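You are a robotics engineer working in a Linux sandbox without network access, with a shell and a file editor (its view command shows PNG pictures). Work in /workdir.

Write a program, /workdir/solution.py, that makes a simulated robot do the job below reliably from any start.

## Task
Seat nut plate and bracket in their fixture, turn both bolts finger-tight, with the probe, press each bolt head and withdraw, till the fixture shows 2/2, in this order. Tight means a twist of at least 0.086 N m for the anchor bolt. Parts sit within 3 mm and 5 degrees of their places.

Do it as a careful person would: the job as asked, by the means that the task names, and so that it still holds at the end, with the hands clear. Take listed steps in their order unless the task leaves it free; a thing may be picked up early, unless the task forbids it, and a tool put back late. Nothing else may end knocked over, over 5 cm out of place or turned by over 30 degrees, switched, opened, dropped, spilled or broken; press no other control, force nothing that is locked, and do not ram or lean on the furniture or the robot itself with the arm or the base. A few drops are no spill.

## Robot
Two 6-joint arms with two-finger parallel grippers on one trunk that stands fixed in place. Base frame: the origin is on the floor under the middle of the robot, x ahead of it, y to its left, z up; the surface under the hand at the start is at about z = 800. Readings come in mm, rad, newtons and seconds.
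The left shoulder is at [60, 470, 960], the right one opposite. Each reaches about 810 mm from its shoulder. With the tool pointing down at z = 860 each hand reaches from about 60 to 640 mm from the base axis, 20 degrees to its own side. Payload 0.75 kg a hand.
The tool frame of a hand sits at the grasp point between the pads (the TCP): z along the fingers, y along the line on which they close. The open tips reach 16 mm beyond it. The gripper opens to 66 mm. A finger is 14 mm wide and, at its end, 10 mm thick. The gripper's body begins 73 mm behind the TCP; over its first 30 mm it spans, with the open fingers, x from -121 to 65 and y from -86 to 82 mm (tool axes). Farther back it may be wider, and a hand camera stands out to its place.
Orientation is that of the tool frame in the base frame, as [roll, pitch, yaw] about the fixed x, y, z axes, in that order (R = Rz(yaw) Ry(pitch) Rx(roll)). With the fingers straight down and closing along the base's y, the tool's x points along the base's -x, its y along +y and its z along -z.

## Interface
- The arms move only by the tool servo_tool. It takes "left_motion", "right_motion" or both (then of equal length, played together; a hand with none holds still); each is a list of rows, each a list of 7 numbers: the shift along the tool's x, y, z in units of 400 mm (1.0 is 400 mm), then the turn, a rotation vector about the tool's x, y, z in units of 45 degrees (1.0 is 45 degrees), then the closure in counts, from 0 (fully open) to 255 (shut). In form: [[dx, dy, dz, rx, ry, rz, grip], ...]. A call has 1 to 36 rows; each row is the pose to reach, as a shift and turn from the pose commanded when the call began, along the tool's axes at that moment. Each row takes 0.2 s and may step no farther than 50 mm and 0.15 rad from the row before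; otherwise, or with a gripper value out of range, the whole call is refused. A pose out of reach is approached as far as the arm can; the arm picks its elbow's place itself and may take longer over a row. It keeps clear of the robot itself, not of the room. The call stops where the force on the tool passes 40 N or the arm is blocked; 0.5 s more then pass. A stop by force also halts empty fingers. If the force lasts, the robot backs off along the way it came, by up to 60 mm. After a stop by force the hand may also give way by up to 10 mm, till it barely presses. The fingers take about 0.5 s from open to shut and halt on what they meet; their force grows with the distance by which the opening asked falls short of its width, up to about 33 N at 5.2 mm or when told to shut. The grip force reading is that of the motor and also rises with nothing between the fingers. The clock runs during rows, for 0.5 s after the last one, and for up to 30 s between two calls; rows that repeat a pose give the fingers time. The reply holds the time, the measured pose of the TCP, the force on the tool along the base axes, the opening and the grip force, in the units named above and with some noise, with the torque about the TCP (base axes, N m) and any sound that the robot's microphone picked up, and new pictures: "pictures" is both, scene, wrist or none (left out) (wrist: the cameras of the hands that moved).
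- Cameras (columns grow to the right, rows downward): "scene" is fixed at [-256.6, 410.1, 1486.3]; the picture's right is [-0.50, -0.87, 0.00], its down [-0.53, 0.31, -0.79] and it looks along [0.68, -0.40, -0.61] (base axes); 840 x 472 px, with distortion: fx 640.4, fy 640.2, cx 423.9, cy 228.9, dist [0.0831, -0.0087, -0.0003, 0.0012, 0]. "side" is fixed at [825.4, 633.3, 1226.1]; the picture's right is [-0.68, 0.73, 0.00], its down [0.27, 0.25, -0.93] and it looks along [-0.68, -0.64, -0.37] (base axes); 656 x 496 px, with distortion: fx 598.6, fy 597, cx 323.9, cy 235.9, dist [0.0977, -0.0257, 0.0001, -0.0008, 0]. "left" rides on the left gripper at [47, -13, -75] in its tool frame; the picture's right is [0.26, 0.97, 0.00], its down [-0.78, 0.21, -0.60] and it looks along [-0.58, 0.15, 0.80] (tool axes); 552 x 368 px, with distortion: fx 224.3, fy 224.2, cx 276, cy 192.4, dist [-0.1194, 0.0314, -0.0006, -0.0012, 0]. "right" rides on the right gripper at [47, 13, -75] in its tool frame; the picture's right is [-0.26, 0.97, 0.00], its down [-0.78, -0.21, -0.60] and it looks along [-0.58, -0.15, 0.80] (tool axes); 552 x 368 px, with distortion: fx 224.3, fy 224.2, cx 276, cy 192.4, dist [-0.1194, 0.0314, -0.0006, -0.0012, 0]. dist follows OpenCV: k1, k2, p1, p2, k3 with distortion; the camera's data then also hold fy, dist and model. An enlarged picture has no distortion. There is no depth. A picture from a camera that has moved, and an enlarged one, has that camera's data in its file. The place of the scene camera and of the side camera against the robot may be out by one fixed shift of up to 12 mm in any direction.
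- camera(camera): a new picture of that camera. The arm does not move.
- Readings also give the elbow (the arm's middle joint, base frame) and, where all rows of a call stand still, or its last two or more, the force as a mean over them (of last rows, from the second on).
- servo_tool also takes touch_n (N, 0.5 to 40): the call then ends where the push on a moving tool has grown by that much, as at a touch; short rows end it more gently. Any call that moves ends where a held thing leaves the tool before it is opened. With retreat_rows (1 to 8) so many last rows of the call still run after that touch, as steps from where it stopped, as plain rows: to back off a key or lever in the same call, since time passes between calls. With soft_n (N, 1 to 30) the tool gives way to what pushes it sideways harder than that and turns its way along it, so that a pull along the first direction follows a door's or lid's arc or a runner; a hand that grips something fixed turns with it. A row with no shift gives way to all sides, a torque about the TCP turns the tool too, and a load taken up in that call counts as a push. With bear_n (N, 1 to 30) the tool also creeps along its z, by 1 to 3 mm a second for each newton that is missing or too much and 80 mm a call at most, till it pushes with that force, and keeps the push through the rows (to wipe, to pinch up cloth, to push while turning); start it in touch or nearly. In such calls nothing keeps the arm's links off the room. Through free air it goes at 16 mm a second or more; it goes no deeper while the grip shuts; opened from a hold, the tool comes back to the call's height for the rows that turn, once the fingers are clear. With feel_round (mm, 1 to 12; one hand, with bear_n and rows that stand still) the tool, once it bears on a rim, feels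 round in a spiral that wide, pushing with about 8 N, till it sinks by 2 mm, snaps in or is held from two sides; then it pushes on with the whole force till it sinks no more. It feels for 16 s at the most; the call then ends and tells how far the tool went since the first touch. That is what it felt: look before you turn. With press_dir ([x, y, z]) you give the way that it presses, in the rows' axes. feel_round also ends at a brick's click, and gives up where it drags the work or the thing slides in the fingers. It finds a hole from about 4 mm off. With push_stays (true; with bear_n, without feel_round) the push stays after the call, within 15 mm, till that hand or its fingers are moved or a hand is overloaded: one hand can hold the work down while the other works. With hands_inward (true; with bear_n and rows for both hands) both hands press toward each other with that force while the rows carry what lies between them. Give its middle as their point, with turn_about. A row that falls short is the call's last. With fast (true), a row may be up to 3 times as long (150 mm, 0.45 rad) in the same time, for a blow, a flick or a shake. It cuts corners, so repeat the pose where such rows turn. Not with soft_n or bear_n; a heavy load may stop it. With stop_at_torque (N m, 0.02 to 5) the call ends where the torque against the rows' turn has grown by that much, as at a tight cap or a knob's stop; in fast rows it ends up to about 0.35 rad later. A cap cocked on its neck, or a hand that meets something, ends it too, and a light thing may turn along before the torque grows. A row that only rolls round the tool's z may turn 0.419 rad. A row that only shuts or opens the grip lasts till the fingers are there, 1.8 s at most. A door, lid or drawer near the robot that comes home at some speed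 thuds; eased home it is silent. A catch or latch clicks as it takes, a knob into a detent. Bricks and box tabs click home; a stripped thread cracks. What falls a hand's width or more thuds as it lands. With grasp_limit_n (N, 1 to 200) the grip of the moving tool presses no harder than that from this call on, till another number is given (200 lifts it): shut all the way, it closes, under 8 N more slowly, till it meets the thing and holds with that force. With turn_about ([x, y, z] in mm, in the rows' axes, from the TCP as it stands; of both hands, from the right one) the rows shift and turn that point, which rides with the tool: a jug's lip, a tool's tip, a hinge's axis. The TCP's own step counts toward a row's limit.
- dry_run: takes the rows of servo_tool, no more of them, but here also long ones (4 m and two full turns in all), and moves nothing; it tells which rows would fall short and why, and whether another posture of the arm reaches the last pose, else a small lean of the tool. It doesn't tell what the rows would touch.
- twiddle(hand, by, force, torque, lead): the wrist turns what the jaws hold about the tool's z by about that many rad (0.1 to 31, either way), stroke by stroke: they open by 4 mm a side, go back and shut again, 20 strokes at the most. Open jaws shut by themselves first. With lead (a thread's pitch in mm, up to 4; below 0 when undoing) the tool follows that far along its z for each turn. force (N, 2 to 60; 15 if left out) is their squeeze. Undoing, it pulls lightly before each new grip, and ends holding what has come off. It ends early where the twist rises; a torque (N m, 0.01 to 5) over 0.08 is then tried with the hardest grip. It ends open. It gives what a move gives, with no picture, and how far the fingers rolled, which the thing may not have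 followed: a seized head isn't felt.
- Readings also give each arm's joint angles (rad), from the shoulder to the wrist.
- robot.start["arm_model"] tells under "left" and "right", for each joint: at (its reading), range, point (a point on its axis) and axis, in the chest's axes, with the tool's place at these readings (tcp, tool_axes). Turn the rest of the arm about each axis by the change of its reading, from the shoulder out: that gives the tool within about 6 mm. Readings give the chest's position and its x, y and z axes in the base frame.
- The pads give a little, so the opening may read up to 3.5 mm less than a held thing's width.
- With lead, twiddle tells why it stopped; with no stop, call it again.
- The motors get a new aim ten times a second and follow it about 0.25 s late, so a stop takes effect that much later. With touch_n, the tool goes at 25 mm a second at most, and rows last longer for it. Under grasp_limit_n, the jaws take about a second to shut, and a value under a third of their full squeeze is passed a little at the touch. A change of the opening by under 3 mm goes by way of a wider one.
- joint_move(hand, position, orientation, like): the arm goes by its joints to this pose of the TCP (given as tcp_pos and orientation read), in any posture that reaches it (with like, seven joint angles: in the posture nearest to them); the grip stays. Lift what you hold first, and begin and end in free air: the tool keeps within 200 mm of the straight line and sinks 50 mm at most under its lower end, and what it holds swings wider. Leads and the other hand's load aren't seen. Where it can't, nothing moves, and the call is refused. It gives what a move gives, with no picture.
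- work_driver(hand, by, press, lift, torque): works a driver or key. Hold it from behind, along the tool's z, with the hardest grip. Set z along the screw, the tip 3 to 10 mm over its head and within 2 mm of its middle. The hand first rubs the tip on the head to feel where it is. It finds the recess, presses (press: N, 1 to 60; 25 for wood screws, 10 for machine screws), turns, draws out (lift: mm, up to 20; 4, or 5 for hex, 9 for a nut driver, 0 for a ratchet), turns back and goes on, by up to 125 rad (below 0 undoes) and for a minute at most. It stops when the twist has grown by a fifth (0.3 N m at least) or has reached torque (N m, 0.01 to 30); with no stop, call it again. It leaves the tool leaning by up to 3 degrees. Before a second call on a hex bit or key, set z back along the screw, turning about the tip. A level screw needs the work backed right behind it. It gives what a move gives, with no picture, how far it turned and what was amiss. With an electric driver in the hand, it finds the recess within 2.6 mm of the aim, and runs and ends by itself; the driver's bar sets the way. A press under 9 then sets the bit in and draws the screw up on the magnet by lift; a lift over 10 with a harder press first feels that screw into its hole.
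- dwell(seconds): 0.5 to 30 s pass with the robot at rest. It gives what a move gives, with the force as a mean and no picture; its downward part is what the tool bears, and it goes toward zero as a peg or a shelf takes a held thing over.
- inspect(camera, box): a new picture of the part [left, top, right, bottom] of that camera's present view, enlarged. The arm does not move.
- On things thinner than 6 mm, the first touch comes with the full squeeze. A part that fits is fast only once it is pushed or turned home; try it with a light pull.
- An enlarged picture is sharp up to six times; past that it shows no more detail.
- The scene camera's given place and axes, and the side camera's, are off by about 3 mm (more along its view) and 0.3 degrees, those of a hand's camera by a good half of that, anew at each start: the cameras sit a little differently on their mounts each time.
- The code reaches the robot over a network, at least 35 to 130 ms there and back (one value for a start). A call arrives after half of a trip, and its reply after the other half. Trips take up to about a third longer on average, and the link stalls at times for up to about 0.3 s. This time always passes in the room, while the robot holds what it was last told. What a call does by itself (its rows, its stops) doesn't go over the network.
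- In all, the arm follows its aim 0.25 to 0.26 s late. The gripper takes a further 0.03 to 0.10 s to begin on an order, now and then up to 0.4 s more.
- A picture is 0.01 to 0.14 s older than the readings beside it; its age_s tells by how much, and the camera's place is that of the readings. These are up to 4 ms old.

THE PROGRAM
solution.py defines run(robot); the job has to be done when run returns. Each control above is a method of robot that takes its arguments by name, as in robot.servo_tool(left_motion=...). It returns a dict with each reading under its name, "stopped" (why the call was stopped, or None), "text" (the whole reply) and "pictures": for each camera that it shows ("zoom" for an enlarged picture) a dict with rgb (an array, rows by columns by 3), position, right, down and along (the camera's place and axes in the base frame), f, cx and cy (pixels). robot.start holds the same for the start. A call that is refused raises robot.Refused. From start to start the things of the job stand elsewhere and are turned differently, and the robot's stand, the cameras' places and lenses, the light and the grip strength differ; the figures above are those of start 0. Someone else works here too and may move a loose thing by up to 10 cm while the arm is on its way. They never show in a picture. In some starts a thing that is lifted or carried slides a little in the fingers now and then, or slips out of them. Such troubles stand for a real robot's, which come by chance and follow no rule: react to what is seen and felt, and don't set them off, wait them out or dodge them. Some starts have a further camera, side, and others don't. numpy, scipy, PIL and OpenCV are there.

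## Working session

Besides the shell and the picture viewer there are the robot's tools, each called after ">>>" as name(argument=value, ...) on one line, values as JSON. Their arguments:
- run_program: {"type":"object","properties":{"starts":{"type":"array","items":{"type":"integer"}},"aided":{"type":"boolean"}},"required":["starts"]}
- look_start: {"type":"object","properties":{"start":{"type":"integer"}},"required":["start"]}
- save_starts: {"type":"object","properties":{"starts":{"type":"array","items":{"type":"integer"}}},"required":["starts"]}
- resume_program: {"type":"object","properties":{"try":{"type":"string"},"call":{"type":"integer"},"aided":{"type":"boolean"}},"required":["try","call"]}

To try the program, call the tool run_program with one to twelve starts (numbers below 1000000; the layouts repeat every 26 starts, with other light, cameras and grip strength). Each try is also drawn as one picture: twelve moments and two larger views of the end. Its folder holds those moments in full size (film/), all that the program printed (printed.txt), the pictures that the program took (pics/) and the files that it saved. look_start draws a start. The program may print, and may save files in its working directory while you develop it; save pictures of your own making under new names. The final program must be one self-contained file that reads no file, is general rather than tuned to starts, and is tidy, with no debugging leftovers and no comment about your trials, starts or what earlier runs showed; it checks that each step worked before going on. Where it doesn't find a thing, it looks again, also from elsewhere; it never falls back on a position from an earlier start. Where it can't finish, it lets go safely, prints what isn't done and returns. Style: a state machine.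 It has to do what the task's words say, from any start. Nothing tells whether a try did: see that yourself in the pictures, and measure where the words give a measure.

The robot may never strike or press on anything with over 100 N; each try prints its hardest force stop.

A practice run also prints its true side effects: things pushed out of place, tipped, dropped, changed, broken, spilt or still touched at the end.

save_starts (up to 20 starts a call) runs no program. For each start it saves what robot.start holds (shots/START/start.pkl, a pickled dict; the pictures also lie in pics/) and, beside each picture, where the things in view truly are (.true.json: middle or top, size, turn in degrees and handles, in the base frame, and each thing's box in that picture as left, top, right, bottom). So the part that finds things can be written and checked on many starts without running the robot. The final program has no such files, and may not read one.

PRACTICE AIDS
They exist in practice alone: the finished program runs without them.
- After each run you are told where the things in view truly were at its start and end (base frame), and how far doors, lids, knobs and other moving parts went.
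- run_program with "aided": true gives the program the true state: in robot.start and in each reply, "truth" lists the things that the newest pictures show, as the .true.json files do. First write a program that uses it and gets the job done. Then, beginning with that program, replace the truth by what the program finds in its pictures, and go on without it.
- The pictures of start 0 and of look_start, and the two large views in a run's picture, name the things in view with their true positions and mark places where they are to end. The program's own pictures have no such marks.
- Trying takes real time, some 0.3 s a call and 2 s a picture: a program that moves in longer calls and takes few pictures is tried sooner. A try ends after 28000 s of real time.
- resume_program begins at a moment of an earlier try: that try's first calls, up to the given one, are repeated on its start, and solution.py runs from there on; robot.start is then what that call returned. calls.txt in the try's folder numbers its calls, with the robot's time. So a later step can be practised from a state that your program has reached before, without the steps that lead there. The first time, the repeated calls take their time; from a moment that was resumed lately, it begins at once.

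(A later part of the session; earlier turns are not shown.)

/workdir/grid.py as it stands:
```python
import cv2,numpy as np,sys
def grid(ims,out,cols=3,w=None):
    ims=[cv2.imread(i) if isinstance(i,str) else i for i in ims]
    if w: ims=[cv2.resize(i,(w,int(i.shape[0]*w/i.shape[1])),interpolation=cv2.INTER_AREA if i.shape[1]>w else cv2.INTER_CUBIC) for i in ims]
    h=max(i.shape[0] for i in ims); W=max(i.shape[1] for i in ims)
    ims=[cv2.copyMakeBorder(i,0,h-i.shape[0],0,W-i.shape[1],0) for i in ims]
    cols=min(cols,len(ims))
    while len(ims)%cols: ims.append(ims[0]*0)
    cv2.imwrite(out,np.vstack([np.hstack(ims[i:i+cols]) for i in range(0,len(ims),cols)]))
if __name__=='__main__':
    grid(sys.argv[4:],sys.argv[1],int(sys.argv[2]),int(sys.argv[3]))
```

View /workdir/runs/035_start1/film.png

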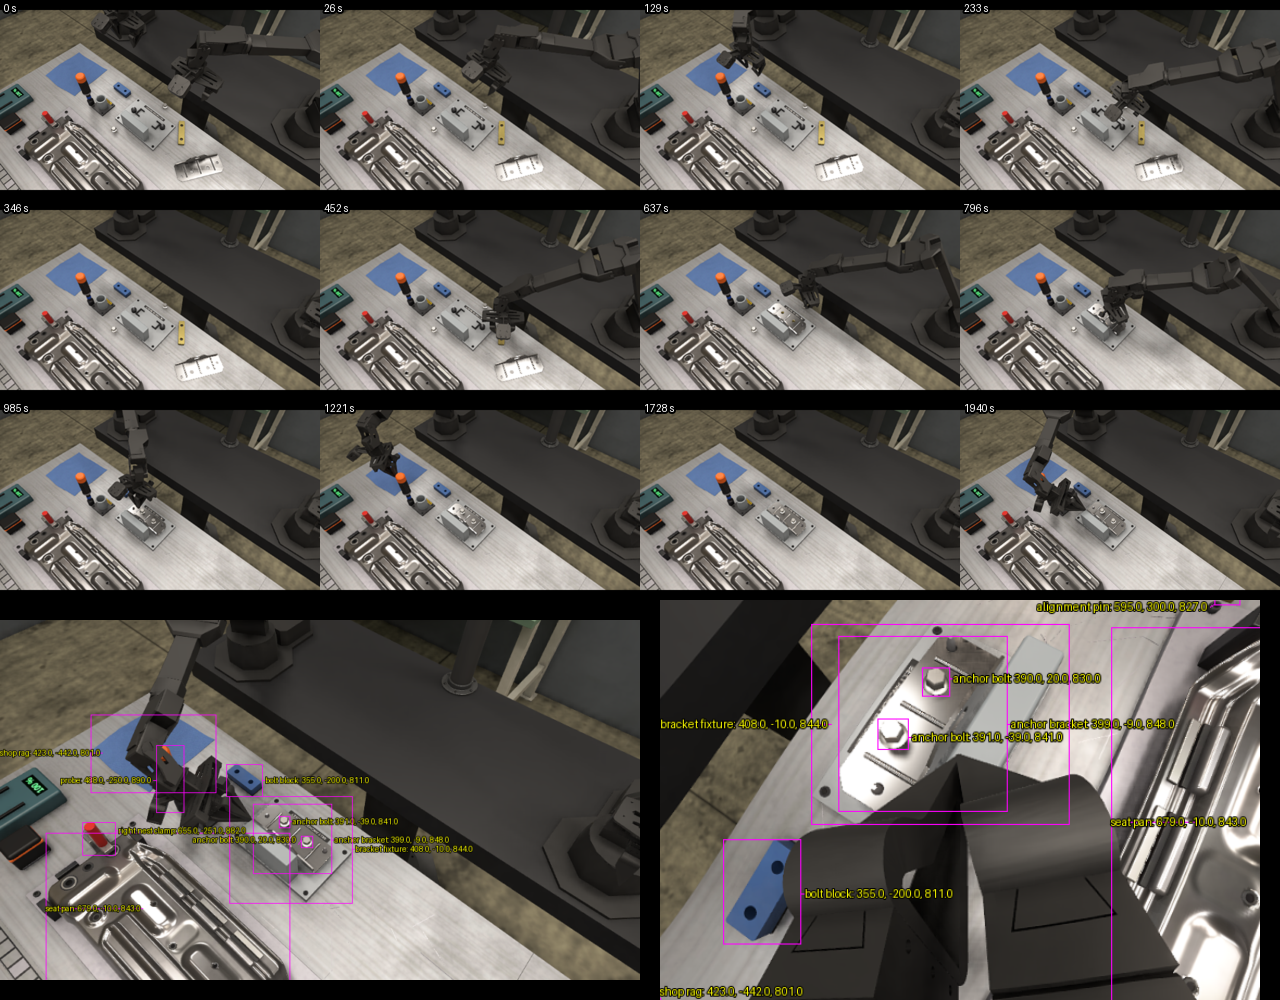

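```bash
cd /workdir && awk '/STATE start_bolt/{c++} c>=1' runs/035_start13/log.txt | cut -c1-200 | head -120
```

```text
STATE start_bolt 160 21 min
HOLE first bolt [ -1.77 119.11 -10.85] 177.46149799946735
LEG first bolt left cost 18.2 interim w 9.8 at [ 0. -6. -5.] lean 32/36 11.7s
    161 gap asked 25.8 got 26.2
    163 fit bolt sup 0.67 seen 1.00 [-0.16 -0.05 -2.32  3.97 -0.63 -0.39] sd [3.31 3.26 1.17 5.39 5.45 2.79]
    165 fit bolt sup 0.61 seen 1.00 [ 0.64 -0.67 -0.44  2.68 -0.6   0.08] sd [2.56 2.53 0.62 5.33 5.36 1.95]
    166 settle 1 [ 5.22  2.59 -5.44  0.64 -0.16 -0.16] -> [-0.32  0.41  0.23  0.38  0.05  0.25] z 848.0 F [ 0.7 -3.3  5.3]
    170 settle 3 [ 1.7   0.06 -0.34 -0.22 -0.32  0.26] -> [-0.28  0.2  -0.34 -0.04  0.1  -0.14] z 831.7 F [-4.7  8.6  1.7]
    171 fit bolt sup 0.63 seen 1.00 [ 0.19 -0.67 -0.01  2.36 -0.26 -0.24] sd [2.5  2.48 0.49 5.29 5.31 1.6 ]
    171 settle 0 [ 0.15  0.33  0.11  0.27  0.08 -0.22] -> [ 0.15  0.33  0.11  0.27  0.08 -0.22] z 831.3 F [-4.7  8.6  1.7]
    172 gap asked 0.0 got 7.7
    173 TRUTHNEW anchor bolt [439.0, 141.0, 832.0] 110.0 178
    174 fit bolt sup 0.55 seen 0.62 [-0.5   0.24  0.54 -3.03  4.26  2.98] sd [2.65 2.54 1.47 5.62 5.32 4.33]
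   ENDFOR first bolt [  6. 330.  17.] hold [-0.9 -4.8 -4.3] tilt 177.8
    175 TRUTHNEW anchor bolt [447.0, 236.0, 830.0] 67.0 138
    176 TRUTHNEW anchor bolt [459.0, 324.0, 830.0] 26.0 113
    177 TRUTHNEW anchor bolt [461.0, 330.0, 832.0] 24.0 113
    178 fit bolt sup 0.54 seen 0.64 [-0.14 -1.02 -1.11  5.52  0.02 -0.26] sd [2.15 1.67 2.53 4.62 3.34 4.97]
    179 TRUTHNEW anchor bolt [461.0, 329.0, 820.0] 23.0 113
    180 fit bolt sup 0.54 seen 0.64 [-0.39 -1.11 -1.55  5.33  0.23 -0.52] sd [2.13 1.67 2.54 4.62 3.29 4.92]
    181 TRUTHNEW anchor bolt [460.0, 329.0, 814.0] 22.0 113
    181 settle 0 [ 0.37  0.65 -0.79  0.18  0.16 -0.22] -> [ 0.37  0.65 -0.79  0.18  0.16 -0.22] z 826.1 F [ 18.8 -10.9  -5.3]
    184 fit bolt sup 0.53 seen 0.63 [-0.48 -1.22 -1.37  4.77 -0.29 -1.1 ] sd [2.14 1.66 2.54 4.65 3.24 4.9 ]
    185 gap asked 17.7 got 17.5
    189 EXAM first bolt 1 here [0.47, 0.46, 0.46, 0.45] both -0.21 
    191 EXAM first bolt 2 here [0.54, 0.53, 0.52, 0.51] both 0.50 [455.9 331.  807.1] tilt 111.0
    193 EXAM first bolt 3 here [0.53, 0.47, 0.45, 0.38] both 0.53 [453.5 328.8 814.4] tilt 113.4
    193 fit bolt sup 0.50 seen 1.00 [ 0.95  0.98  0.78 -0.76  0.27  0.29] sd [3.48 2.68 2.58 5.12 3.27 5.07]
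LOCATED first bolt [453.8 329.1 812.4] tilt 111.8 TRUE ([458.0, 328.0, 811.0], 23.0, 112) 6 calls 38s
LEG first bolt left cost 11.7 interim w 16 at [ -6. -11.  25.] lean 16/28 10.8s
    194 gap asked 32.0 got 31.8
    196 fit bolt sup 0.56 seen 1.00 [-0.11  1.71 -0.09  3.05  2.63  1.18] sd [3.4  2.69 2.54 4.97 2.86 5.34]
    198 fit bolt sup 0.58 seen 1.00 [ 0.32  0.09 -0.84  2.13  1.73  1.41] sd [2.39 1.44 2.32 4.93 2.7  5.11]
    200 settle 2 [ 1.66 -1.66 -8.24  0.62  0.3   0.23] -> [ 0.1   0.98 -0.61  0.31  0.44  0.28] z 840.4 F [1.  0.9 3.6]
    207 settle 6 [ 1.87  1.89 -0.54  0.19 -0.34 -0.29] -> [ 0.38  0.99  0.02 -0.2  -0.46 -0.02] z 820.5 F [0.7 0.5 3.3]
    208 fit bolt sup 0.61 seen 1.00 [ 0.62  0.41 -0.59  1.72  1.09  1.36] sd [2.34 1.36 2.29 4.9  2.65 5.04]
    213 settle 5 [ 1.35  1.05  0.15  0.   -0.36  0.06] -> [ 0.32  0.01  0.25  0.08 -0.49  0.04] z 820.4 F [-4.9  0.1  1. ]
    214 gap asked 0.0 got 15.5
    216 fit bolt sup 0.85 seen 0.67 [ 1.   -0.15 -0.12  2.27  3.42  1.62] sd [2.35 1.82 2.6  4.85 2.96 6.81]
   ENDFOR first bolt [-36. 392.   4.] hold [-6.2 -9.9 26.1] tilt 110.3
    217 TRUTHNEW anchor bolt [458.0, 343.0, 830.0] 79.0 101
    218 TRUTHNEW anchor bolt [444.0, 363.0, 827.0] 141.0 79
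    219 TRUTHNEW anchor bolt [426.0, 369.0, 828.0] -177.0 68
    220 fit bolt sup 0.77 seen 0.68 [-0.9  -0.49 -1.13 -2.99  0.39  1.99] sd [2.4  1.35 2.53 5.15 2.17 4.98]
    221 TRUTHNEW anchor bolt [426.0, 369.0, 816.0] -178.0 69
    222 fit bolt sup 0.71 seen 0.69 [-0.85 -0.45 -1.17 -2.76  0.44  1.89] sd [2.4  1.35 2.54 5.18 2.12 4.97]
    223 TRUTHNEW anchor bolt [426.0, 369.0, 809.0] -178.0 69
    223 settle 0 [ 0.16  0.84 -0.36  0.18 -0.31  0.16] -> [ 0.16  0.84 -0.36  0.18 -0.31  0.16] z 828.2 F [0.5 0.8 7.3]
    225 fit bolt sup 0.59 seen 0.73 [-1.24  0.17  1.19  2.03  1.33  2.63] sd [2.39 1.36 2.54 5.2  2.15 4.94]
    226 gap asked 25.5 got 25.6
    229 EXAM first bolt 1 here [0.62, 0.61, 0.61, 0.51] both -0.21 
    231 EXAM first bolt 2 here [0.6, 0.6, 0.58, 0.58] both 0.60 [420.  373.5 811.7] tilt 62.3
    231 fit bolt sup 0.61 seen 1.00 [-1.21 -0.    0.25  0.07 -1.83 -0.  ] sd [3.68 2.29 2.68 5.83 3.83 5.37]
LOCATED first bolt [419.5 373.4 811.8] tilt 62.1 TRUE ([427.0, 370.0, 809.0], -177.0, 66) 4 calls 39s
LEG first bolt left cost 4.0  w 16 at [-4.  1. 38.] lean 32/30 0.2s
    232 gap asked 32.0 got 32.3
    234 fit bolt sup 0.63 seen 1.00 [ 1.05 -2.14  0.51  0.9  -0.01  1.83] sd [3.48 2.57 2.69 5.44 2.8  5.35]
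    236 fit bolt sup 0.62 seen 1.00 [-0.27  0.35 -0.05  0.39  0.02  0.82] sd [2.53 1.21 2.41 5.37 2.65 4.98]
    238 settle 2 [ 0.8   5.04 -5.97  0.18  0.75  0.36] -> [ 0.75 -0.59  0.14 -0.53 -0.16 -0.22] z 843.5 F [-3.5  4.1  2.8]
    240 settle 1 [ 0.39  0.97 -2.1  -0.4   0.06  0.23] -> [ 0.07  0.62  0.17 -0.41  0.08  0.21] z 826.6 F [ 1.7 -2.1  6.1]
    241 fit bolt sup 0.69 seen 1.00 [ 0.02  0.23 -0.22  0.08  0.14  0.21] sd [2.48 1.17 2.31 5.32 2.58 4.86]
    244 settle 3 [ 1.23  0.82  0.78 -0.36  0.1   0.18] -> [-0.21 -0.34  0.75 -0.75  0.48  0.45] z 826.0 F [ 3.7 -2.1  4.3]
    245 gap asked 0.0 got 13.6
    247 fit bolt sup 0.63 seen 0.81 [  0.64   3.79   6.02  21.81 -10.78   1.92] sd [2.43 1.78 2.56 5.14 3.74 6.19]
   ENDFOR first bolt [-17.  31.  24.] hold [-5.8  2.8 37.3] tilt 64.0
    248 TRUTHNEW anchor bolt [433.0, 160.0, 847.0] -112.0 52
    249 TRUTHNEW anchor bolt [440.0, 24.0, 861.0] -88.0 26
    250 fit fixL sup 0.66 seen 0.36 [-1.12  0.23 -0.96 -0.07  0.06 -0.45] sd [1.69 1.86 1.94 0.46 0.37 0.53]
    250 fit bracket sup 0.64 seen 0.77 [-1.48 -0.06  0.92 -0.49  0.1   0.23] sd [1.18 0.88 0.67 0.32 0.32 0.51]
    251 fit bolt sup 0.46 seen 0.64 [ 0.85  2.9   3.27  6.68 -1.95  1.44] sd [2.6  2.41 1.09 5.15 5.15 1.49]
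    252 TRUTHNEW anchor bolt [438.0, 25.0, 848.0] -89.0 26
    253 fit fixL sup 0.65 seen 0.39 [ 0.54 -0.46  0.66 -0.03 -0.09 -0.3 ] sd [0.83 0.43 0.47 0.25 0.24 0.27]
    253 fit bracket sup 0.69 seen 0.63 [-0.53  0.15  0.71 -0.16  0.1  -0.09] sd [0.83 0.39 0.45 0.27 0.29 0.3 ]
    254 fit bolt sup 0.44 seen 0.69 [-1.25  4.12  0.34  7.14 -1.51  1.41] sd [2.61 2.4  1.1  5.16 5.17 1.24]
    255 fit bolt sup 0.46 seen 0.60 [ 5.39  0.88  9.72 -0.59 -7.94  2.11] sd [4.78 4.67 4.15 9.52 9.52 8.1 ]
    256 TRUTHNEW anchor bolt [437.0, 22.0, 842.0] -91.0 31
SETBACK the left hand rests on something
STATE start_bolt 258 25 min
    259 gap asked 0.0 got 13.7
    260 TRUTHNEW anchor bolt [434.0, 20.0, 855.0] -95.0 42
    262 gap asked 70.3 got 66.3
   ENDFOR first bolt [-18.  30.  24.] hold [-7.6  2.2 25.1] tilt 1.1
    263 TRUTHNEW anchor bolt [434.0, 32.0, 841.0] -140.0 44
    264 fit fixL sup 0.74 seen 0.34 [-0.63  0.18 -0.06 -0.18  0.22 -0.11] sd [1.06 1.06 0.88 0.29 0.31 0.31]
    264 fit bracket sup 0.62 seen 0.51 [-0.26  0.2   0.02 -0.14 -0.1  -0.01] sd [0.56 0.72 0.52 0.27 0.29 0.3 ]
    265 fit bolt sup 0.42 seen 0.60 [ 0.9   0.02  2.59 -2.87 -3.59 -0.44] sd [2.91 3.12 1.15 6.37 6.34 1.8 ]
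    266 fit bolt sup 0.42 seen 0.60 [ 0.21  1.7   3.61  4.44 -1.36 -7.26] sd [ 4.95  5.07  4.16 10.22 10.21  8.2 ]
SETBACK the first bolt is not where it was
STATE start_bolt 266 26 min
    267 gap asked 0.0 got 13.7
    268 TRUTHNEW anchor bolt [433.0, 35.0, 853.0] -141.0 45
    270 gap asked 70.3 got 66.3
   ENDFOR first bolt [-18.  31.  24.] hold [-7.7  2.2 25.1] tilt 2.5
    271 TRUTHNEW anchor bolt [435.0, 32.0, 847.0] -140.0 44
    272 fit fixL sup 0.74 seen 0.36 [-0.04  0.23 -0.09 -0.05  0.14 -0.07] sd [0.54 0.77 0.57 0.24 0.24 0.25]
    272 fit bracket sup 0.63 seen 0.52 [ 0.07 -0.04 -0.34  0.04  0.11  0.06] sd [0.45 0.7  0.47 0.25 0.27 0.26]
    273 fit bolt sup 0.44 seen 0.60 [ 2.93 -3.12 -1.08  1.29 -7.54 -4.01] sd [ 4.96  5.16  4.28 10.24 10.22  8.25]
    274 fit bolt sup 0.44 seen 0.62 [ 2.3  -1.47 -1.67  5.51 -5.01 -8.56] sd [ 6.37  6.53  5.86 13.   12.98 11.49]
SETBACK the first bolt is not where it was
STATE start_bolt 274 26 min
    275 gap asked 0.0 got 13.7
    278 gap asked 70.3 got 66.3
   ENDFOR first bolt [-18.  31.  24.] hold [-7.7  2.2 25.1] tilt 1.9
    280 fit fixL sup 0.74 seen 0.34 [-0.12 -0.1  -0.37  0.25  0.19 -0.02] sd [0.52 0.74 0.57 0.23 0.24 0.24]
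    280 fit bracket sup 0.63 seen 0.51 [ 0.23 -0.61 -0.19  0.02  0.03  0.09] sd [0.42 0.68 0.47 0.24 0.26 0.25]
    281 fit bolt sup 0.43 seen 0.59 [-0.08  2.1   4.6  -3.54 -4.51 -0.85] sd [ 6.38  6.6   5.94 13.01 12.99 11.53]
    282 fit bolt sup 0.43 seen 0.60 [-0.    1.62  4.31 -3.83 -4.33 -1.39] sd [ 7.53  7.72  7.16 15.27 15.26 14.03]
SETBACK the first bolt is not where it was
STATE start_bolt 282 26 min
    283 gap asked 0.0 got 13.7
    286 gap asked 70.3 got 66.3
   ENDFOR first bolt [-18.  30.  24.] hold [-7.6  2.2 25.1] tilt 2.7
    288 fit fixL sup 0.74 seen 0.36 [ 0.3   0.12  0.44 -0.1   0.04 -0.05] sd [0.55 0.75 0.56 0.23 0.24 0.23]
    288 fit bracket sup 0.63 seen 0.51 [ 0.15  0.05 -0.09 -0.04  0.03  0.06] sd [0.41 0.69 0.46 0.24 0.26 0.24]
    289 fit bolt sup 0.47 seen 0.61 [  2.64  -2.75  -0.66   1.24  -6.37 -11.78] sd [ 7.54  7.78  7.23 15.29 15.26 14.06]
    291 fit fixL sup 0.73 seen 0.37 [-0.18 -0.05 -0.25 -0.05  0.14 -0.07] sd [0.52 0.75 0.56 0.23 0.24 0.23]
    291 fit bracket sup 0.62 seen 0.52 [-0.1  -0.22  0.03 -0.1  -0.13 -0.04] sd [0.38 0.69 0.46 0.23 0.25 0.24]
    292 fit bolt sup 0.43 seen 0.58 [-0.21  1.55  2.9  -3.77 -2.23 -1.6 ] sd [3.1  3.32 1.16 6.79 6.81 2.28]
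    293 fit bolt sup 0.44 seen 0.67 [-3.52  8.45 -5.12 -0.13 -2.9   9.58] sd [ 5.06  5.2   4.16 10.5  10.5   8.32]
SETBACK the first bolt is not where it was
```

```bash
cd /workdir && python grid.py /tmp/g.png 3 520 runs/035_start13/f241_bolt.jpg runs/035_start13/f247_bolt.jpg runs/035_start13/f251_bolt.jpg runs/035_start13/f254_bolt.jpg runs/035_start13/f255_bolt.jpg runs/035_start13/f265_bolt.jpg; grep LOCATED runs/035_start*/log.txt | awk '{print $1,$2,$3,$(NF-2),$NF}' | head -60; nproc; free -g
```

```text
runs/035_start1/log.txt:LOCATED probe [ 8 182s
runs/035_start1/log.txt:LOCATED holder [ 4 83s
runs/035_start1/log.txt:LOCATED block [ 4 52s
runs/035_start1/log.txt:LOCATED bracket [417.1 5 215s
runs/035_start1/log.txt:LOCATED nut plate 4 86s
runs/035_start1/log.txt:LOCATED first bolt 6 152s
runs/035_start1/log.txt:LOCATED second bolt 40 387s
runs/035_start1/log.txt:LOCATED nut plate 6 21s
runs/035_start1/log.txt:LOCATED bracket [398.8 6 60s
runs/035_start1/log.txt:LOCATED first bolt 6 36s
runs/035_start1/log.txt:LOCATED first bolt 6 37s
runs/035_start1/log.txt:LOCATED second bolt 18 68s
runs/035_start10/log.txt:LOCATED probe [311. 8 171s
runs/035_start10/log.txt:LOCATED holder [419.3 5 97s
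runs/035_start10/log.txt:LOCATED block [308.9 4 50s
runs/035_start10/log.txt:LOCATED bracket [452.2 4 197s
runs/035_start10/log.txt:LOCATED nut plate 4 77s
runs/035_start10/log.txt:LOCATED first bolt 6 155s
runs/035_start10/log.txt:LOCATED second bolt 4 154s
runs/035_start10/log.txt:LOCATED nut plate 6 26s
runs/035_start10/log.txt:LOCATED bracket [436.7 6 44s
runs/035_start10/log.txt:LOCATED bracket [459.7 10 68s
runs/035_start10/log.txt:LOCATED bracket [371.8 4 41s
runs/035_start10/log.txt:LOCATED bracket [352.6 6 63s
runs/035_start10/log.txt:LOCATED first bolt 6 44s
runs/035_start10/log.txt:LOCATED first bolt 6 38s
runs/035_start10/log.txt:LOCATED second bolt 6 30s
runs/035_start10/log.txt:LOCATED second bolt 6 50s
runs/035_start10/log.txt:LOCATED probe [419.1 4 24s
runs/035_start13/log.txt:LOCATED probe [ 8 153s
runs/035_start13/log.txt:LOCATED holder [ 4 78s
runs/035_start13/log.txt:LOCATED block [ 4 56s
runs/035_start13/log.txt:LOCATED bracket [513.7 5 200s
runs/035_start13/log.txt:LOCATED nut plate 4 89s
runs/035_start13/log.txt:LOCATED first bolt 4 151s
runs/035_start13/log.txt:LOCATED second bolt 7 138s
runs/035_start13/log.txt:LOCATED nut plate 6 20s
runs/035_start13/log.txt:LOCATED bracket [447.7 6 42s
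runs/035_start13/log.txt:LOCATED first bolt 6 38s
runs/035_start13/log.txt:LOCATED first bolt 4 39s
runs/035_start16/log.txt:LOCATED probe [ 10 192s
runs/035_start16/log.txt:LOCATED holder [ 4 88s
runs/035_start16/log.txt:LOCATED block [ 4 55s
runs/035_start16/log.txt:LOCATED bracket [481.1 5 204s
runs/035_start16/log.txt:LOCATED nut plate 4 69s
runs/035_start16/log.txt:LOCATED first bolt 9 199s
runs/035_start16/log.txt:LOCATED second bolt 26 243s
runs/035_start16/log.txt:LOCATED nut plate 6 19s
runs/035_start16/log.txt:LOCATED bracket [339.2 4 39s
runs/035_start16/log.txt:LOCATED bracket [ 6 60s
runs/035_start16/log.txt:LOCATED first bolt 6 40s
runs/035_start16/log.txt:LOCATED probe [377. 4 21s
runs/035_start16/log.txt:LOCATED first bolt 7 35s
runs/035_start16/log.txt:LOCATED second bolt 9 80s
runs/035_start16/log.txt:LOCATED second bolt 6 32s
runs/035_start16/log.txt:LOCATED second bolt 7 43s
runs/035_start16/log.txt:LOCATED probe [ 4 20s
runs/035_start17/log.txt:LOCATED probe [ 10 159s
runs/035_start17/log.txt:LOCATED holder [ 4 82s
runs/035_start17/log.txt:LOCATED block [ 4 50s
2
               total        used        free      shared  buff/cache   available
Mem:               3           0           3           0           0           3
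Swap:              0           0           0
```

View /tmp/g.png

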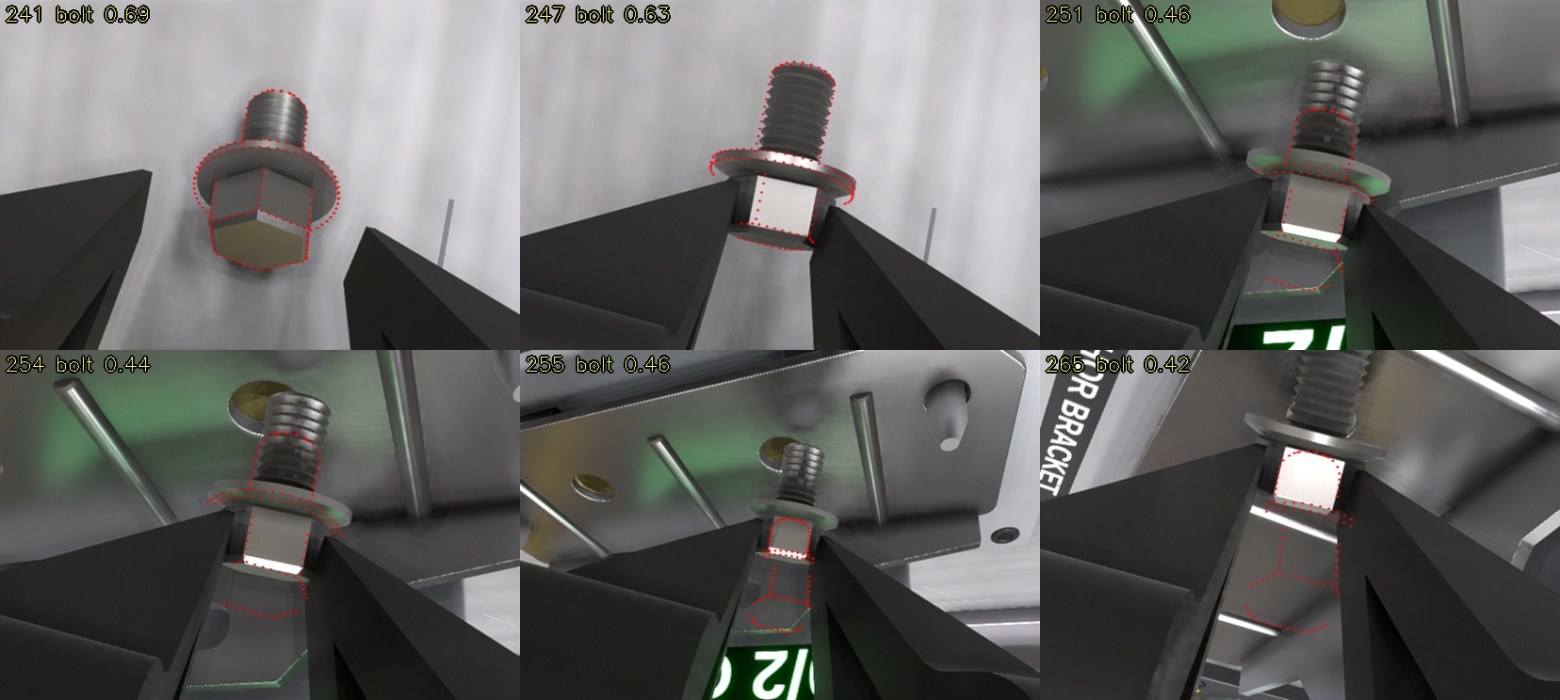

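```bash
cd /workdir && for s in 6 17; do grep -B14 -A3 "SETBACK the fingers missed" runs/035_start$s/log.txt | cut -c1-190 | grep -v "fit fixL\|fit bracket"; echo =======; done
```

```text
    330 EXAM first bolt 2 here [0.61, 0.61, 0.61, 0.6] both 0.68 [433.8   8.9 836.5] tilt 3.9
    330 fit bolt sup 0.61 seen 0.88 [-0.98 -0.24  0.77 -0.02  1.21 -1.31] sd [2.64 2.49 1.15 5.82 5.82 3.01]
LOCATED first bolt [433.7   8.7 837.1] tilt 3.6 TRUE ([441.0, 10.0, 836.0], -15.0, 0) 6 calls 42s
HOLE first bolt [ 0.26 -0.37 10.45] 3.595002239708319
STATE tighten_bolt 330 28 min
HOLE first bolt [ 0.26 -0.37 10.45] 3.595002239708319
TURNING 8.40952968745668 left (np.float64(-2.6), np.float64(2.6))
    331 gap asked 23.0 got 23.0
    335 fit bolt sup 0.70 seen 0.90 [ 0.35 -0.74 -2.06 -5.23 -0.08  0.2 ] sd [2.42 2.45 0.92 5.01 5.01 2.  ]
    339 settle 3 [-1.38  2.73 -2.57  0.27  0.47 -0.03] -> [-0.24 -0.2  -0.53 -0.42  0.21 -0.05] z 868.7 F [ 16.6 -21.2  -1.4]
    346 settle 6 [-0.77  2.3  -5.02  0.33  0.42  0.13] -> [-1.02  1.15 -4.08  0.32  0.65 -0.14] z 864.2 F [-6.6  7.1 -5.3]
    347 gap asked 0.0 got 0.3
SETBACK the fingers missed the head of the first bolt
STATE tighten_bolt 347 28 min
    348 gap asked 10.0 got 9.8
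    351 gap asked 27.6 got 27.6
--
    363 settle 1 [-1.41  0.39 -8.41  0.23  0.43 -0.03] -> [ 0.34 -0.28  0.09  0.43  0.35 -0.04] z 868.1 F [ 20.1 -24.8  -1.7]
    368 settle 4 [ 0.1   0.32 -5.15  0.31  0.   -0.06] -> [-0.24  0.01  0.06 -0.01 -0.18 -0.06] z 860.2 F [-13.1  14.7  -3.1]
    369 gap asked 0.0 got 13.9
    371 gap asked 23.0 got 22.9
stroke 0 5.19 [434.33   8.89 822.35] ([440.0, 10.0, 836.0], 41.0, 0)
    374 fit bolt sup 0.71 seen 0.92 [-0.66 -1.99  0.91 -4.28  0.55 -1.21] sd [ 2.31  2.35  1.27  5.11  5.11 15.03]
    380 settle 6 [-1.95  1.59 -2.39  0.16 -0.22 -0.17] -> [-0.26  0.53  0.88 -0.06 -0.44 -0.12] z 858.8 F [ 4.7 -5.5 -0.9]
    381 gap asked 0.0 got 13.7
    383 gap asked 23.0 got 22.8
stroke 1 5.19 [434.29   8.88 821.8 ] ([440.0, 10.0, 834.0], 100.0, 0)
    390 settle 6 [-1.    1.25 -3.78 -0.07 -0.5  -0.14] -> [-0.04  0.07 -4.1  -0.4  -0.71 -0.04] z 862.6 F [-10.7  12.4  -2.2]
    391 gap asked 0.0 got 0.1
SETBACK the fingers missed the head of the first bolt
STATE tighten_bolt 391 30 min
    392 gap asked 10.0 got 9.8
    395 gap asked 31.6 got 31.9
=======
    350 fit bolt sup 0.67 seen 0.80 [ 3.75  0.83  1.49  0.54 -6.22  5.82] sd [ 2.36  2.31  1.25  5.11  5.11 15.03]
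    356 settle 6 [ 0.42 -1.21  3.99  0.2  -0.43 -0.01] -> [ 0.27  0.52  3.48  0.26 -0.45 -0.09] z 856.5 F [9.2 9.7 2.9]
    357 gap asked 0.0 got 13.9
    359 gap asked 23.0 got 22.9
stroke 1 5.19 [432.76 -29.04 822.05] ([440.0, -30.0, 834.0], -159.0, 0)
    361 settle 1 [ 0.02  1.73  3.22  0.53 -0.42  0.1 ] -> [ 0.17  0.51  0.84  0.28 -0.47 -0.18] z 857.9 F [-11.8 -13.4  -4. ]
    362 gap asked 0.0 got 14.0
    364 TRUTHNEW anchor bolt [440.0, -29.0, 832.0] -99.0 0
    364 gap asked 23.0 got 22.8
stroke 2 5.20 [432.76 -29.04 820.81] ([440.0, -29.0, 832.0], -99.0, 0)
    371 settle 6 [-0.64 -0.64 -1.48  0.27 -0.37  0.06] -> [-1.42 -1.96 -3.87  0.01 -0.13  0.1 ] z 861.4 F [-12.1 -14.3  -2.8]
    372 gap asked 0.0 got 0.1
SETBACK the fingers missed the head of the first bolt
STATE tighten_bolt 372 31 min
    373 gap asked 27.5 got 27.8
    374 gap asked 10.0 got 10.3
=======
```

```bash
cd /workdir && for s in 2 17; do grep -B16 -A22 "SETBACK the probe does not" runs/035_start$s/log.txt | cut -c1-170 ; echo =======; done
```

```text
PRESS 7 [ 2.46  2.85 -1.28  0.45 -0.44 -0.08] [ 3.   4.9 10.9]
    489 fit probe sup 0.65 seen 1.00 [-1.17 -1.97 -0.08 -0.76  0.47  0.8 ] sd [0.99 1.16 1.3  2.48 2.   3.52]
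PRESS end [ 0.29  1.52 -0.84 -0.2   0.06  0.72] ([390.0, -39.0, 923.0], -144.0, 0)
STATE stow_probe 491 35 min
   ENDFOR probe [  56. -191.   60.] hold [ -3.7   1.3 149.7] tilt 0.2
    492 TRUTHNEW probe [468.0, -201.0, 972.0] -167.0 1
    493 fit holder sup 0.97 seen 0.15 [ 0.01  1.43  0.46  0.17 -0.05 -0.02] sd [1.79 1.36 1.02 0.32 0.33 0.42]
    494 fit probe sup 0.63 seen 1.00 [-0.34 -0.33  0.06 -0.08  0.1  -0.18] sd [1.34 0.74 1.3  1.77 2.66 3.53]
    495 TRUTHNEW probe [464.0, -198.0, 959.0] -166.0 1
    496 fit holder sup 0.96 seen 0.20 [ 0.18  0.11 -0.3  -0.03  0.06 -0.16] sd [1.22 0.61 0.74 0.26 0.26 0.32]
    497 fit probe sup 0.63 seen 1.00 [-0.02  0.02  0.07  0.04 -0.04 -0.31] sd [1.33 0.76 1.3  1.79 2.64 3.52]
    498 TRUTHNEW probe [463.0, -197.0, 953.0] -166.0 0
    504 settle 6 [ 1.79 -2.48 -2.17  0.11 -0.22 -1.28] -> [ 1.52 -1.55  1.92  0.22 -0.31 -0.97] z 1009.1 F [-2.   0.   1.1]
    505 TRUTHNEW probe [463.0, -199.0, 944.0] -166.0 0
    516 fit holder sup 0.93 seen 0.24 [ 0.46  0.03 -0.28 -0.01  0.01 -0.12] sd [1.19 0.67 0.69 0.25 0.26 0.29]
    517 fit probe sup 0.66 seen 0.93 [-2.01 -0.94  0.23 -0.35  0.71 -0.03] sd [1.33 0.76 1.3  1.79 2.64 3.53]
SETBACK the probe does not go down
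STATE stow_probe 517 36 min
    518 gap asked 27.1 got 27.4
    519 gap asked 0.0 got 33.0
   ENDFOR probe [  56. -191.   60.] hold [ -3.8   1.3 149.5] tilt 1.2
    524 fit holder sup 0.95 seen 0.22 [ 0.2   0.15  0.22  0.01  0.   -0.08] sd [1.24 0.71 0.72 0.24 0.25 0.27]
    525 fit probe sup 0.64 seen 1.00 [-0.53 -0.14  0.23  0.01  0.01 -0.05] sd [1.34 0.74 1.3  1.76 2.66 3.51]
    527 fit holder sup 0.96 seen 0.20 [-0.   -0.04 -0.07 -0.04  0.03 -0.06] sd [1.13 0.56 0.65 0.23 0.24 0.26]
    528 fit probe sup 0.63 seen 1.00 [-0.18 -0.04  0.09 -0.02  0.06 -0.03] sd [1.34 0.73 1.3  1.74 2.67 3.51]
    535 settle 6 [ 1.37  1.74  1.12  0.28 -0.57  0.09] -> [-0.34 -0.69  0.28 -0.09  0.03  0.47] z 1010.3 F [11.8  7.1 -3.5]
    537 TRUTHNEW probe [464.0, -200.0, 938.0] -163.0 1
    539 TRUTHNEW probe [464.0, -200.0, 927.0] -164.0 0
    541 TRUTHNEW probe [463.0, -200.0, 917.0] -163.0 1
    543 TRUTHNEW probe [463.0, -200.0, 905.0] -163.0 0
    544 TRUTHNEW probe [464.0, -200.0, 899.0] -163.0 0
    546 fit holder sup 0.89 seen 0.40 [ 0.11 -0.13 -0.32 -0.13  0.09 -0.01] sd [1.14 0.7  0.69 0.24 0.25 0.26]
    547 fit probe sup 0.66 seen 0.74 [-0.59 -0.4   0.05 -0.1   0.12 -0.02] sd [1.34 0.74 1.29 1.76 2.66 3.49]
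    548 gap asked 43.0 got 43.4
STATE stow_probe 550 37 min
    552 EXAM probe 1 here [0.66, 0.66, 0.66, 0.66] both -0.21 
    554 EXAM probe 2 here [0.73, 0.72, 0.72, 0.72] both 0.70 [ 465.6 -202.9  898.8] tilt 0.3
    554 fit probe sup 0.71 seen 0.74 [ 0.83 -0.03 -0.35 -0.06  0.    0.05] sd [2.7  2.74 1.89 0.74 0.73 0.72]
LOCATED probe [ 465.9 -202.8  898.7] tilt 0.3 TRUE ([466.0, -199.0, 898.0], -163.0, 0) 4 calls 26s
=======
PRESS 7 [ 2.    1.88 -0.65  0.41 -0.48 -0.14] [ 5.4  5.1 13.1]
    622 fit probe sup 0.65 seen 0.96 [-1.6  -1.54  0.08 -0.53  0.51 -0.13] sd [1.09 1.02 1.36 2.27 2.24 3.23]
PRESS end [ 2.01  1.2  -0.82 -0.03 -0.08 -0.29] ([440.0, -89.0, 923.0], 4.0, 0)
STATE stow_probe 624 42 min
   ENDFOR probe [  57. -190.   60.] hold [ -1.2  -3.3 150.5] tilt 0.1
    625 TRUTHNEW probe [513.0, -250.0, 970.0] -26.0 0
    626 fit holder sup 0.89 seen 0.57 [0.37 0.74 0.2  0.06 0.06 0.18] sd [1.79 1.28 1.07 0.32 0.33 0.41]
    627 fit probe sup 0.62 seen 0.96 [-0.48 -0.08  0.19 -0.03  0.01  0.09] sd [1.42 0.44 1.36 1.27 2.92 3.24]
    628 TRUTHNEW probe [515.0, -251.0, 959.0] -27.0 1
    629 fit holder sup 0.88 seen 0.52 [-0.03  0.21 -0.04  0.02  0.11  0.12] sd [1.19 0.43 0.87 0.26 0.26 0.28]
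    630 fit probe sup 0.62 seen 0.96 [-0.15 -0.05  0.24 -0.01  0.03 -0.03] sd [1.43 0.44 1.36 1.27 2.93 3.27]
    631 TRUTHNEW probe [515.0, -251.0, 952.0] -27.0 0
    632 settle 1 [ 0.21  0.61 -1.72 -0.15 -0.05 -0.06] -> [-0.48  0.16 -1.23 -0.2   0.07 -0.04] z 1012.5 F [1.4 0.1 3.2]
    634 TRUTHNEW probe [515.0, -249.0, 943.0] -26.0 1
    644 fit holder sup 0.88 seen 0.60 [ 0.28  0.13 -0.18  0.01  0.02  0.07] sd [1.16 0.5  0.82 0.24 0.25 0.26]
    645 fit probe sup 0.66 seen 0.89 [ 0.18  0.07  0.17  0.02 -0.13  0.2 ] sd [1.43 0.44 1.35 1.26 2.93 3.29]
SETBACK the probe does not go down
STATE stow_probe 645 43 min
    646 gap asked 31.8 got 31.7
    647 gap asked 0.0 got 33.5
   ENDFOR probe [  58. -190.   60.] hold [ -0.9  -2.9 150. ] tilt 0.3
    651 fit holder sup 0.88 seen 0.59 [-0.47  0.01 -0.14  0.01  0.04  0.04] sd [1.28 0.54 0.89 0.24 0.25 0.24]
    652 fit probe sup 0.63 seen 0.96 [-0.08  0.03  0.18  0.02 -0.02  0.01] sd [1.42 0.44 1.36 1.27 2.93 3.3 ]
    654 fit holder sup 0.87 seen 0.63 [ 0.42  0.09  0.05  0.03 -0.02  0.03] sd [1.09 0.4  0.83 0.23 0.23 0.23]
    655 fit probe sup 0.65 seen 0.89 [ 0.01 -0.03 -0.07 -0.01 -0.02  0.03] sd [1.42 0.44 1.36 1.28 2.92 3.33]
    658 settle 2 [ 2.38 -0.02  8.01  0.29 -1.03  0.13] -> [ 0.06  0.31  0.89  0.01 -0.21 -0.29] z 1010.2 F [15.6  9.6 -2.3]
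    662 TRUTHNEW probe [515.0, -250.0, 934.0] -23.0 1
    663 TRUTHNEW probe [514.0, -250.0, 928.0] -23.0 0
    665 TRUTHNEW probe [514.0, -250.0, 916.0] -23.0 0
    666 TRUTHNEW probe [514.0, -250.0, 910.0] -23.0 0
    668 TRUTHNEW probe [515.0, -250.0, 902.0] -23.0 0
    671 fit holder sup 0.85 seen 0.77 [ 0.41 -0.13  0.03 -0.02 -0.09  0.06] sd [1.13 0.57 0.8  0.23 0.25 0.23]
    672 fit probe sup 0.64 seen 0.69 [-1.05 -0.25  0.16 -0.07  0.33 -0.16] sd [1.43 0.45 1.36 1.28 2.92 3.36]
    673 gap asked 43.5 got 43.3
STATE stow_probe 675 44 min
    677 EXAM probe 1 here [0.72, 0.72, 0.71, 0.71] both -0.21 
    679 EXAM probe 2 here [0.74, 0.74, 0.74, 0.74] both 0.74 [ 508.5 -249.5  898.9] tilt 0.1
    679 fit probe sup 0.75 seen 0.74 [ 0.92 -0.25 -0.28 -0.03 -0.11  0.13] sd [2.52 2.37 1.83 0.72 0.72 0.71]
LOCATED probe [ 508.6 -249.5  898.7] tilt 0.1 TRUE ([515.0, -250.0, 898.0], -23.0, 0) 4 calls 24s
=======
```

```bash
cd /workdir && grep -B22 -A62 "SETBACK the second bolt is not where" runs/035_start16/log.txt | cut -c1-170 | grep -v "fit fixL\|fit bracket\|gap asked\|TRUTHNEW"
```

```text
    363 fit bolt sup 0.50 seen 0.51 [ 1.22  3.08  1.54  6.98 -1.95 -0.08] sd [2.41 2.49 1.39 5.17 5.21 1.34]
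    366 fit bolt sup 0.51 seen 0.50 [ 1.04  2.22 -1.07  4.11 -1.34  0.3 ] sd [2.41 2.5  1.37 5.18 5.2  1.23]
    367 settle 0 [-0.91 -0.73 -0.22  0.19  0.5   0.19] -> [-0.91 -0.73 -0.22  0.19  0.5   0.19] z 874.2 F [1.5 2.4 4.1]
    369 fit bolt sup 0.52 seen 0.51 [ 0.63  1.91 -0.34  4.29 -0.87  0.28] sd [2.41 2.51 1.37 5.2  5.21 1.17]
   OVER [0 0] [ 0.46 -0.01  5.45  0.19  0.06  1.46] ([391.0, -238.0, 843.0], -125.0, 32)
   STAND 3.1999999999999993 [0.05 0.1  3.53 0.39 0.07 1.56] [1.4 3.5 5.5]
   STAND 1 [ 1.08 -0.96  3.1   0.13 -0.1   2.  ] [3.7 5.7 6.4]
   STAND -1.5 [ 2.63 -2.71  1.57  0.15  0.13  2.4 ] [5.4 5.1 7.2]
   STAND -2.5 [ 2.51 -2.19  1.02  0.42 -0.05  2.15] [5.4 3.6 7. ]
    377 fit bolt sup 0.43 seen 0.55 [-0.31  2.63 -2.51  3.94  0.96 -0.25] sd [2.41 2.51 1.37 5.21 5.21 1.15]
    378 fit bolt sup 0.44 seen 0.55 [-0.55  2.2  -3.18  2.5   2.56 -9.92] sd [4.67 4.72 4.23 9.55 9.55 8.08]
SETBACK the second bolt is not where it was
STATE start_bolt 378 33 min
   ENDFOR second bolt [-18. -30.  25.] hold [-4.   3.5 37.9] tilt 1.0
    385 fit bolt sup 0.46 seen 0.57 [  0.02   2.32  -4.57   3.26   1.73 -16.08] sd [4.7  4.81 4.34 9.57 9.58 8.11]
    388 fit bolt sup 0.48 seen 0.58 [-0.41  0.55 -0.26  1.31  0.88 -0.36] sd [2.94 3.02 1.45 6.38 6.39 1.39]
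    390 settle 1 [ 1.28  0.61  1.98  0.14 -0.43  0.23] -> [ 1.03  0.31  1.65  0.49 -0.16  0.25] z 877.0 F [ -7.3 -11.7   1.5]
    392 fit bolt sup 0.47 seen 0.58 [ 0.01  0.57 -0.06  1.24  0.17 -0.09] sd [2.73 2.82 1.38 5.92 5.94 1.16]
   OVER [0 0] [  0.33   0.32   5.31   0.3    0.26 -16.33] ([388.0, -236.0, 850.0], -129.0, 46)
   STAND 3.1999999999999993 [  0.79  -0.42   3.5    0.3    0.32 -15.96] [1.  3.7 3.4]
   STAND 1 [ -0.55  -1.58   1.27   0.27   0.79 -16.04] [-0.9  0.8  4.1]
   STAND -1.5 [ -0.87  -1.03  -1.15   0.65   1.05 -15.72] [-1.1  0.4  3.8]
   STAND -2.5 [  0.3   -0.54  -2.27   0.88   1.02 -15.4 ] [2.8 4.  4.2]
    399 fit bolt sup 0.49 seen 0.57 [-0.05  0.59  0.16  1.15  0.17 -0.18] sd [2.64 2.72 1.38 5.71 5.72 1.11]
   STOOD [  1.43  -1.35  -1.41   1.15   1.07 -15.58] -1.4138447131362 2.255215326840304 ([388.0, -237.0, 842.0], -129.0, 47)
STATE start_bolt 401 33 min
    404 EXAM second bolt 1 here [0.54, 0.51, 0.43, 0.43] both -0.21 
    407 EXAM second bolt 2 here [0.5, 0.5, 0.49, 0.49] both 0.50 [ 387.8 -242.3  842.4] tilt 83.6
    410 EXAM second bolt 3 here [0.67, 0.67, 0.67, 0.42] both 0.58 [ 388.7 -243.   842.2] tilt 86.1
    410 fit bolt sup 0.68 seen 1.00 [ 0.1  -1.27 -0.47  0.07 -0.19 -0.39] sd [2.42 1.35 2.59 5.55 3.5  5.82]
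LOCATED second bolt [ 388.8 -244.2  841.9] tilt 86.8 TRUE ([390.0, -240.0, 838.0], -158.0, 90) 9 calls 80s
HOLE second bolt [-0.44 -1.54 14.77] 86.76108877627496
LEG second bolt right cost 10.3  w 16 at [ 1.  8. 36.] lean 40/46 147.4s
    413 fit bolt sup 0.67 seen 1.00 [ 0.9  -1.03 -1.32  1.88  0.88  1.4 ] sd [3.13 2.4  2.5  5.04 2.05 5.69]
    415 fit bolt sup 0.65 seen 0.87 [-0.86 -0.64 -0.99 -1.1  -0.25  3.23] sd [2.37 1.44 2.43 4.94 2.01 5.5 ]
    417 settle 2 [-2.77  7.05 -4.55  0.35 -0.07  0.76] -> [ 0.86 -0.42  1.07 -0.31 -0.31 -0.16] z 863.2 F [ 1.  -0.7  5.4]
    421 settle 3 [-0.99  0.4   0.33 -0.11 -0.11  0.15] -> [-0.02 -0.14  0.44 -0.14 -0.19 -0.24] z 849.0 F [-10.6  -2.8   0.8]
    422 fit bolt sup 0.73 seen 0.88 [-1.47 -0.07 -1.56 -1.13 -0.19  4.34] sd [2.32 1.29 2.41 4.89 2.03 5.41]
    424 settle 2 [-0.42  1.25  0.24 -0.02 -0.17  0.61] -> [ 0.35 -0.56 -0.02  0.03  0.33 -0.04] z 849.1 F [-7.8 -2.5  2.6]
    427 fit bolt sup 0.73 seen 0.46 [-1.29 -3.69  4.22  4.09 11.17  5.93] sd [2.31 1.74 2.69 4.92 3.78 6.33]
   ENDFOR second bolt [-18. -30.  25.] hold [ 0.4  7.5 32.6] tilt 88.5
    431 fit bolt sup 0.77 seen 0.47 [-7.3  -0.93 -2.7  -0.43 17.42 -1.43] sd [2.44 2.45 1.38 5.17 5.19 1.06]
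    434 fit bolt sup 0.79 seen 0.47 [-7.46 -0.51 -0.68 -0.79 16.75 -0.89] sd [2.45 2.45 1.37 5.18 5.2  0.94]
    435 settle 0 [ 1.07  0.18  0.31  0.07 -0.43  0.2 ] -> [ 1.07  0.18  0.31  0.07 -0.43  0.2 ] z 871.2 F [0.8 2.6 4.4]
    437 fit bolt sup 0.79 seen 0.48 [-6.16 -0.41 -1.37 -0.32 14.22 -0.57] sd [2.46 2.46 1.37 5.19 5.21 0.91]
   OVER [0 0] [ 0.42  0.22  5.66  1.    1.28 -2.91] ([391.0, -241.0, 841.0], -106.0, 10)
   STAND 3.1999999999999993 [ 0.56 -0.03  3.72  1.1   1.26 -2.54] [2.3 3.6 3.9]
   STAND 1 [-0.31  0.73  1.4   1.31  1.62 -2.17] [-0.2  2.5  7. ]
   STAND -1.5 [ 0.31  0.28  0.73  1.16  1.47 -1.66] [-0.2  6.3 10.1]
   STAND -2.5 [-0.    0.1   0.24  0.83  1.63 -0.79] [-2.5  4.4 10.5]
    443 fit bolt sup 0.79 seen 0.50 [-2.42  1.78 -1.51  2.37  1.73 -0.36] sd [2.47 2.45 1.37 5.2  5.22 0.93]
   STOOD [-0.09  0.22 -0.46  1.35  1.16 -1.15] -0.47224826440753986 2.365298101348334 ([391.0, -240.0, 836.0], -104.0, 1)
```

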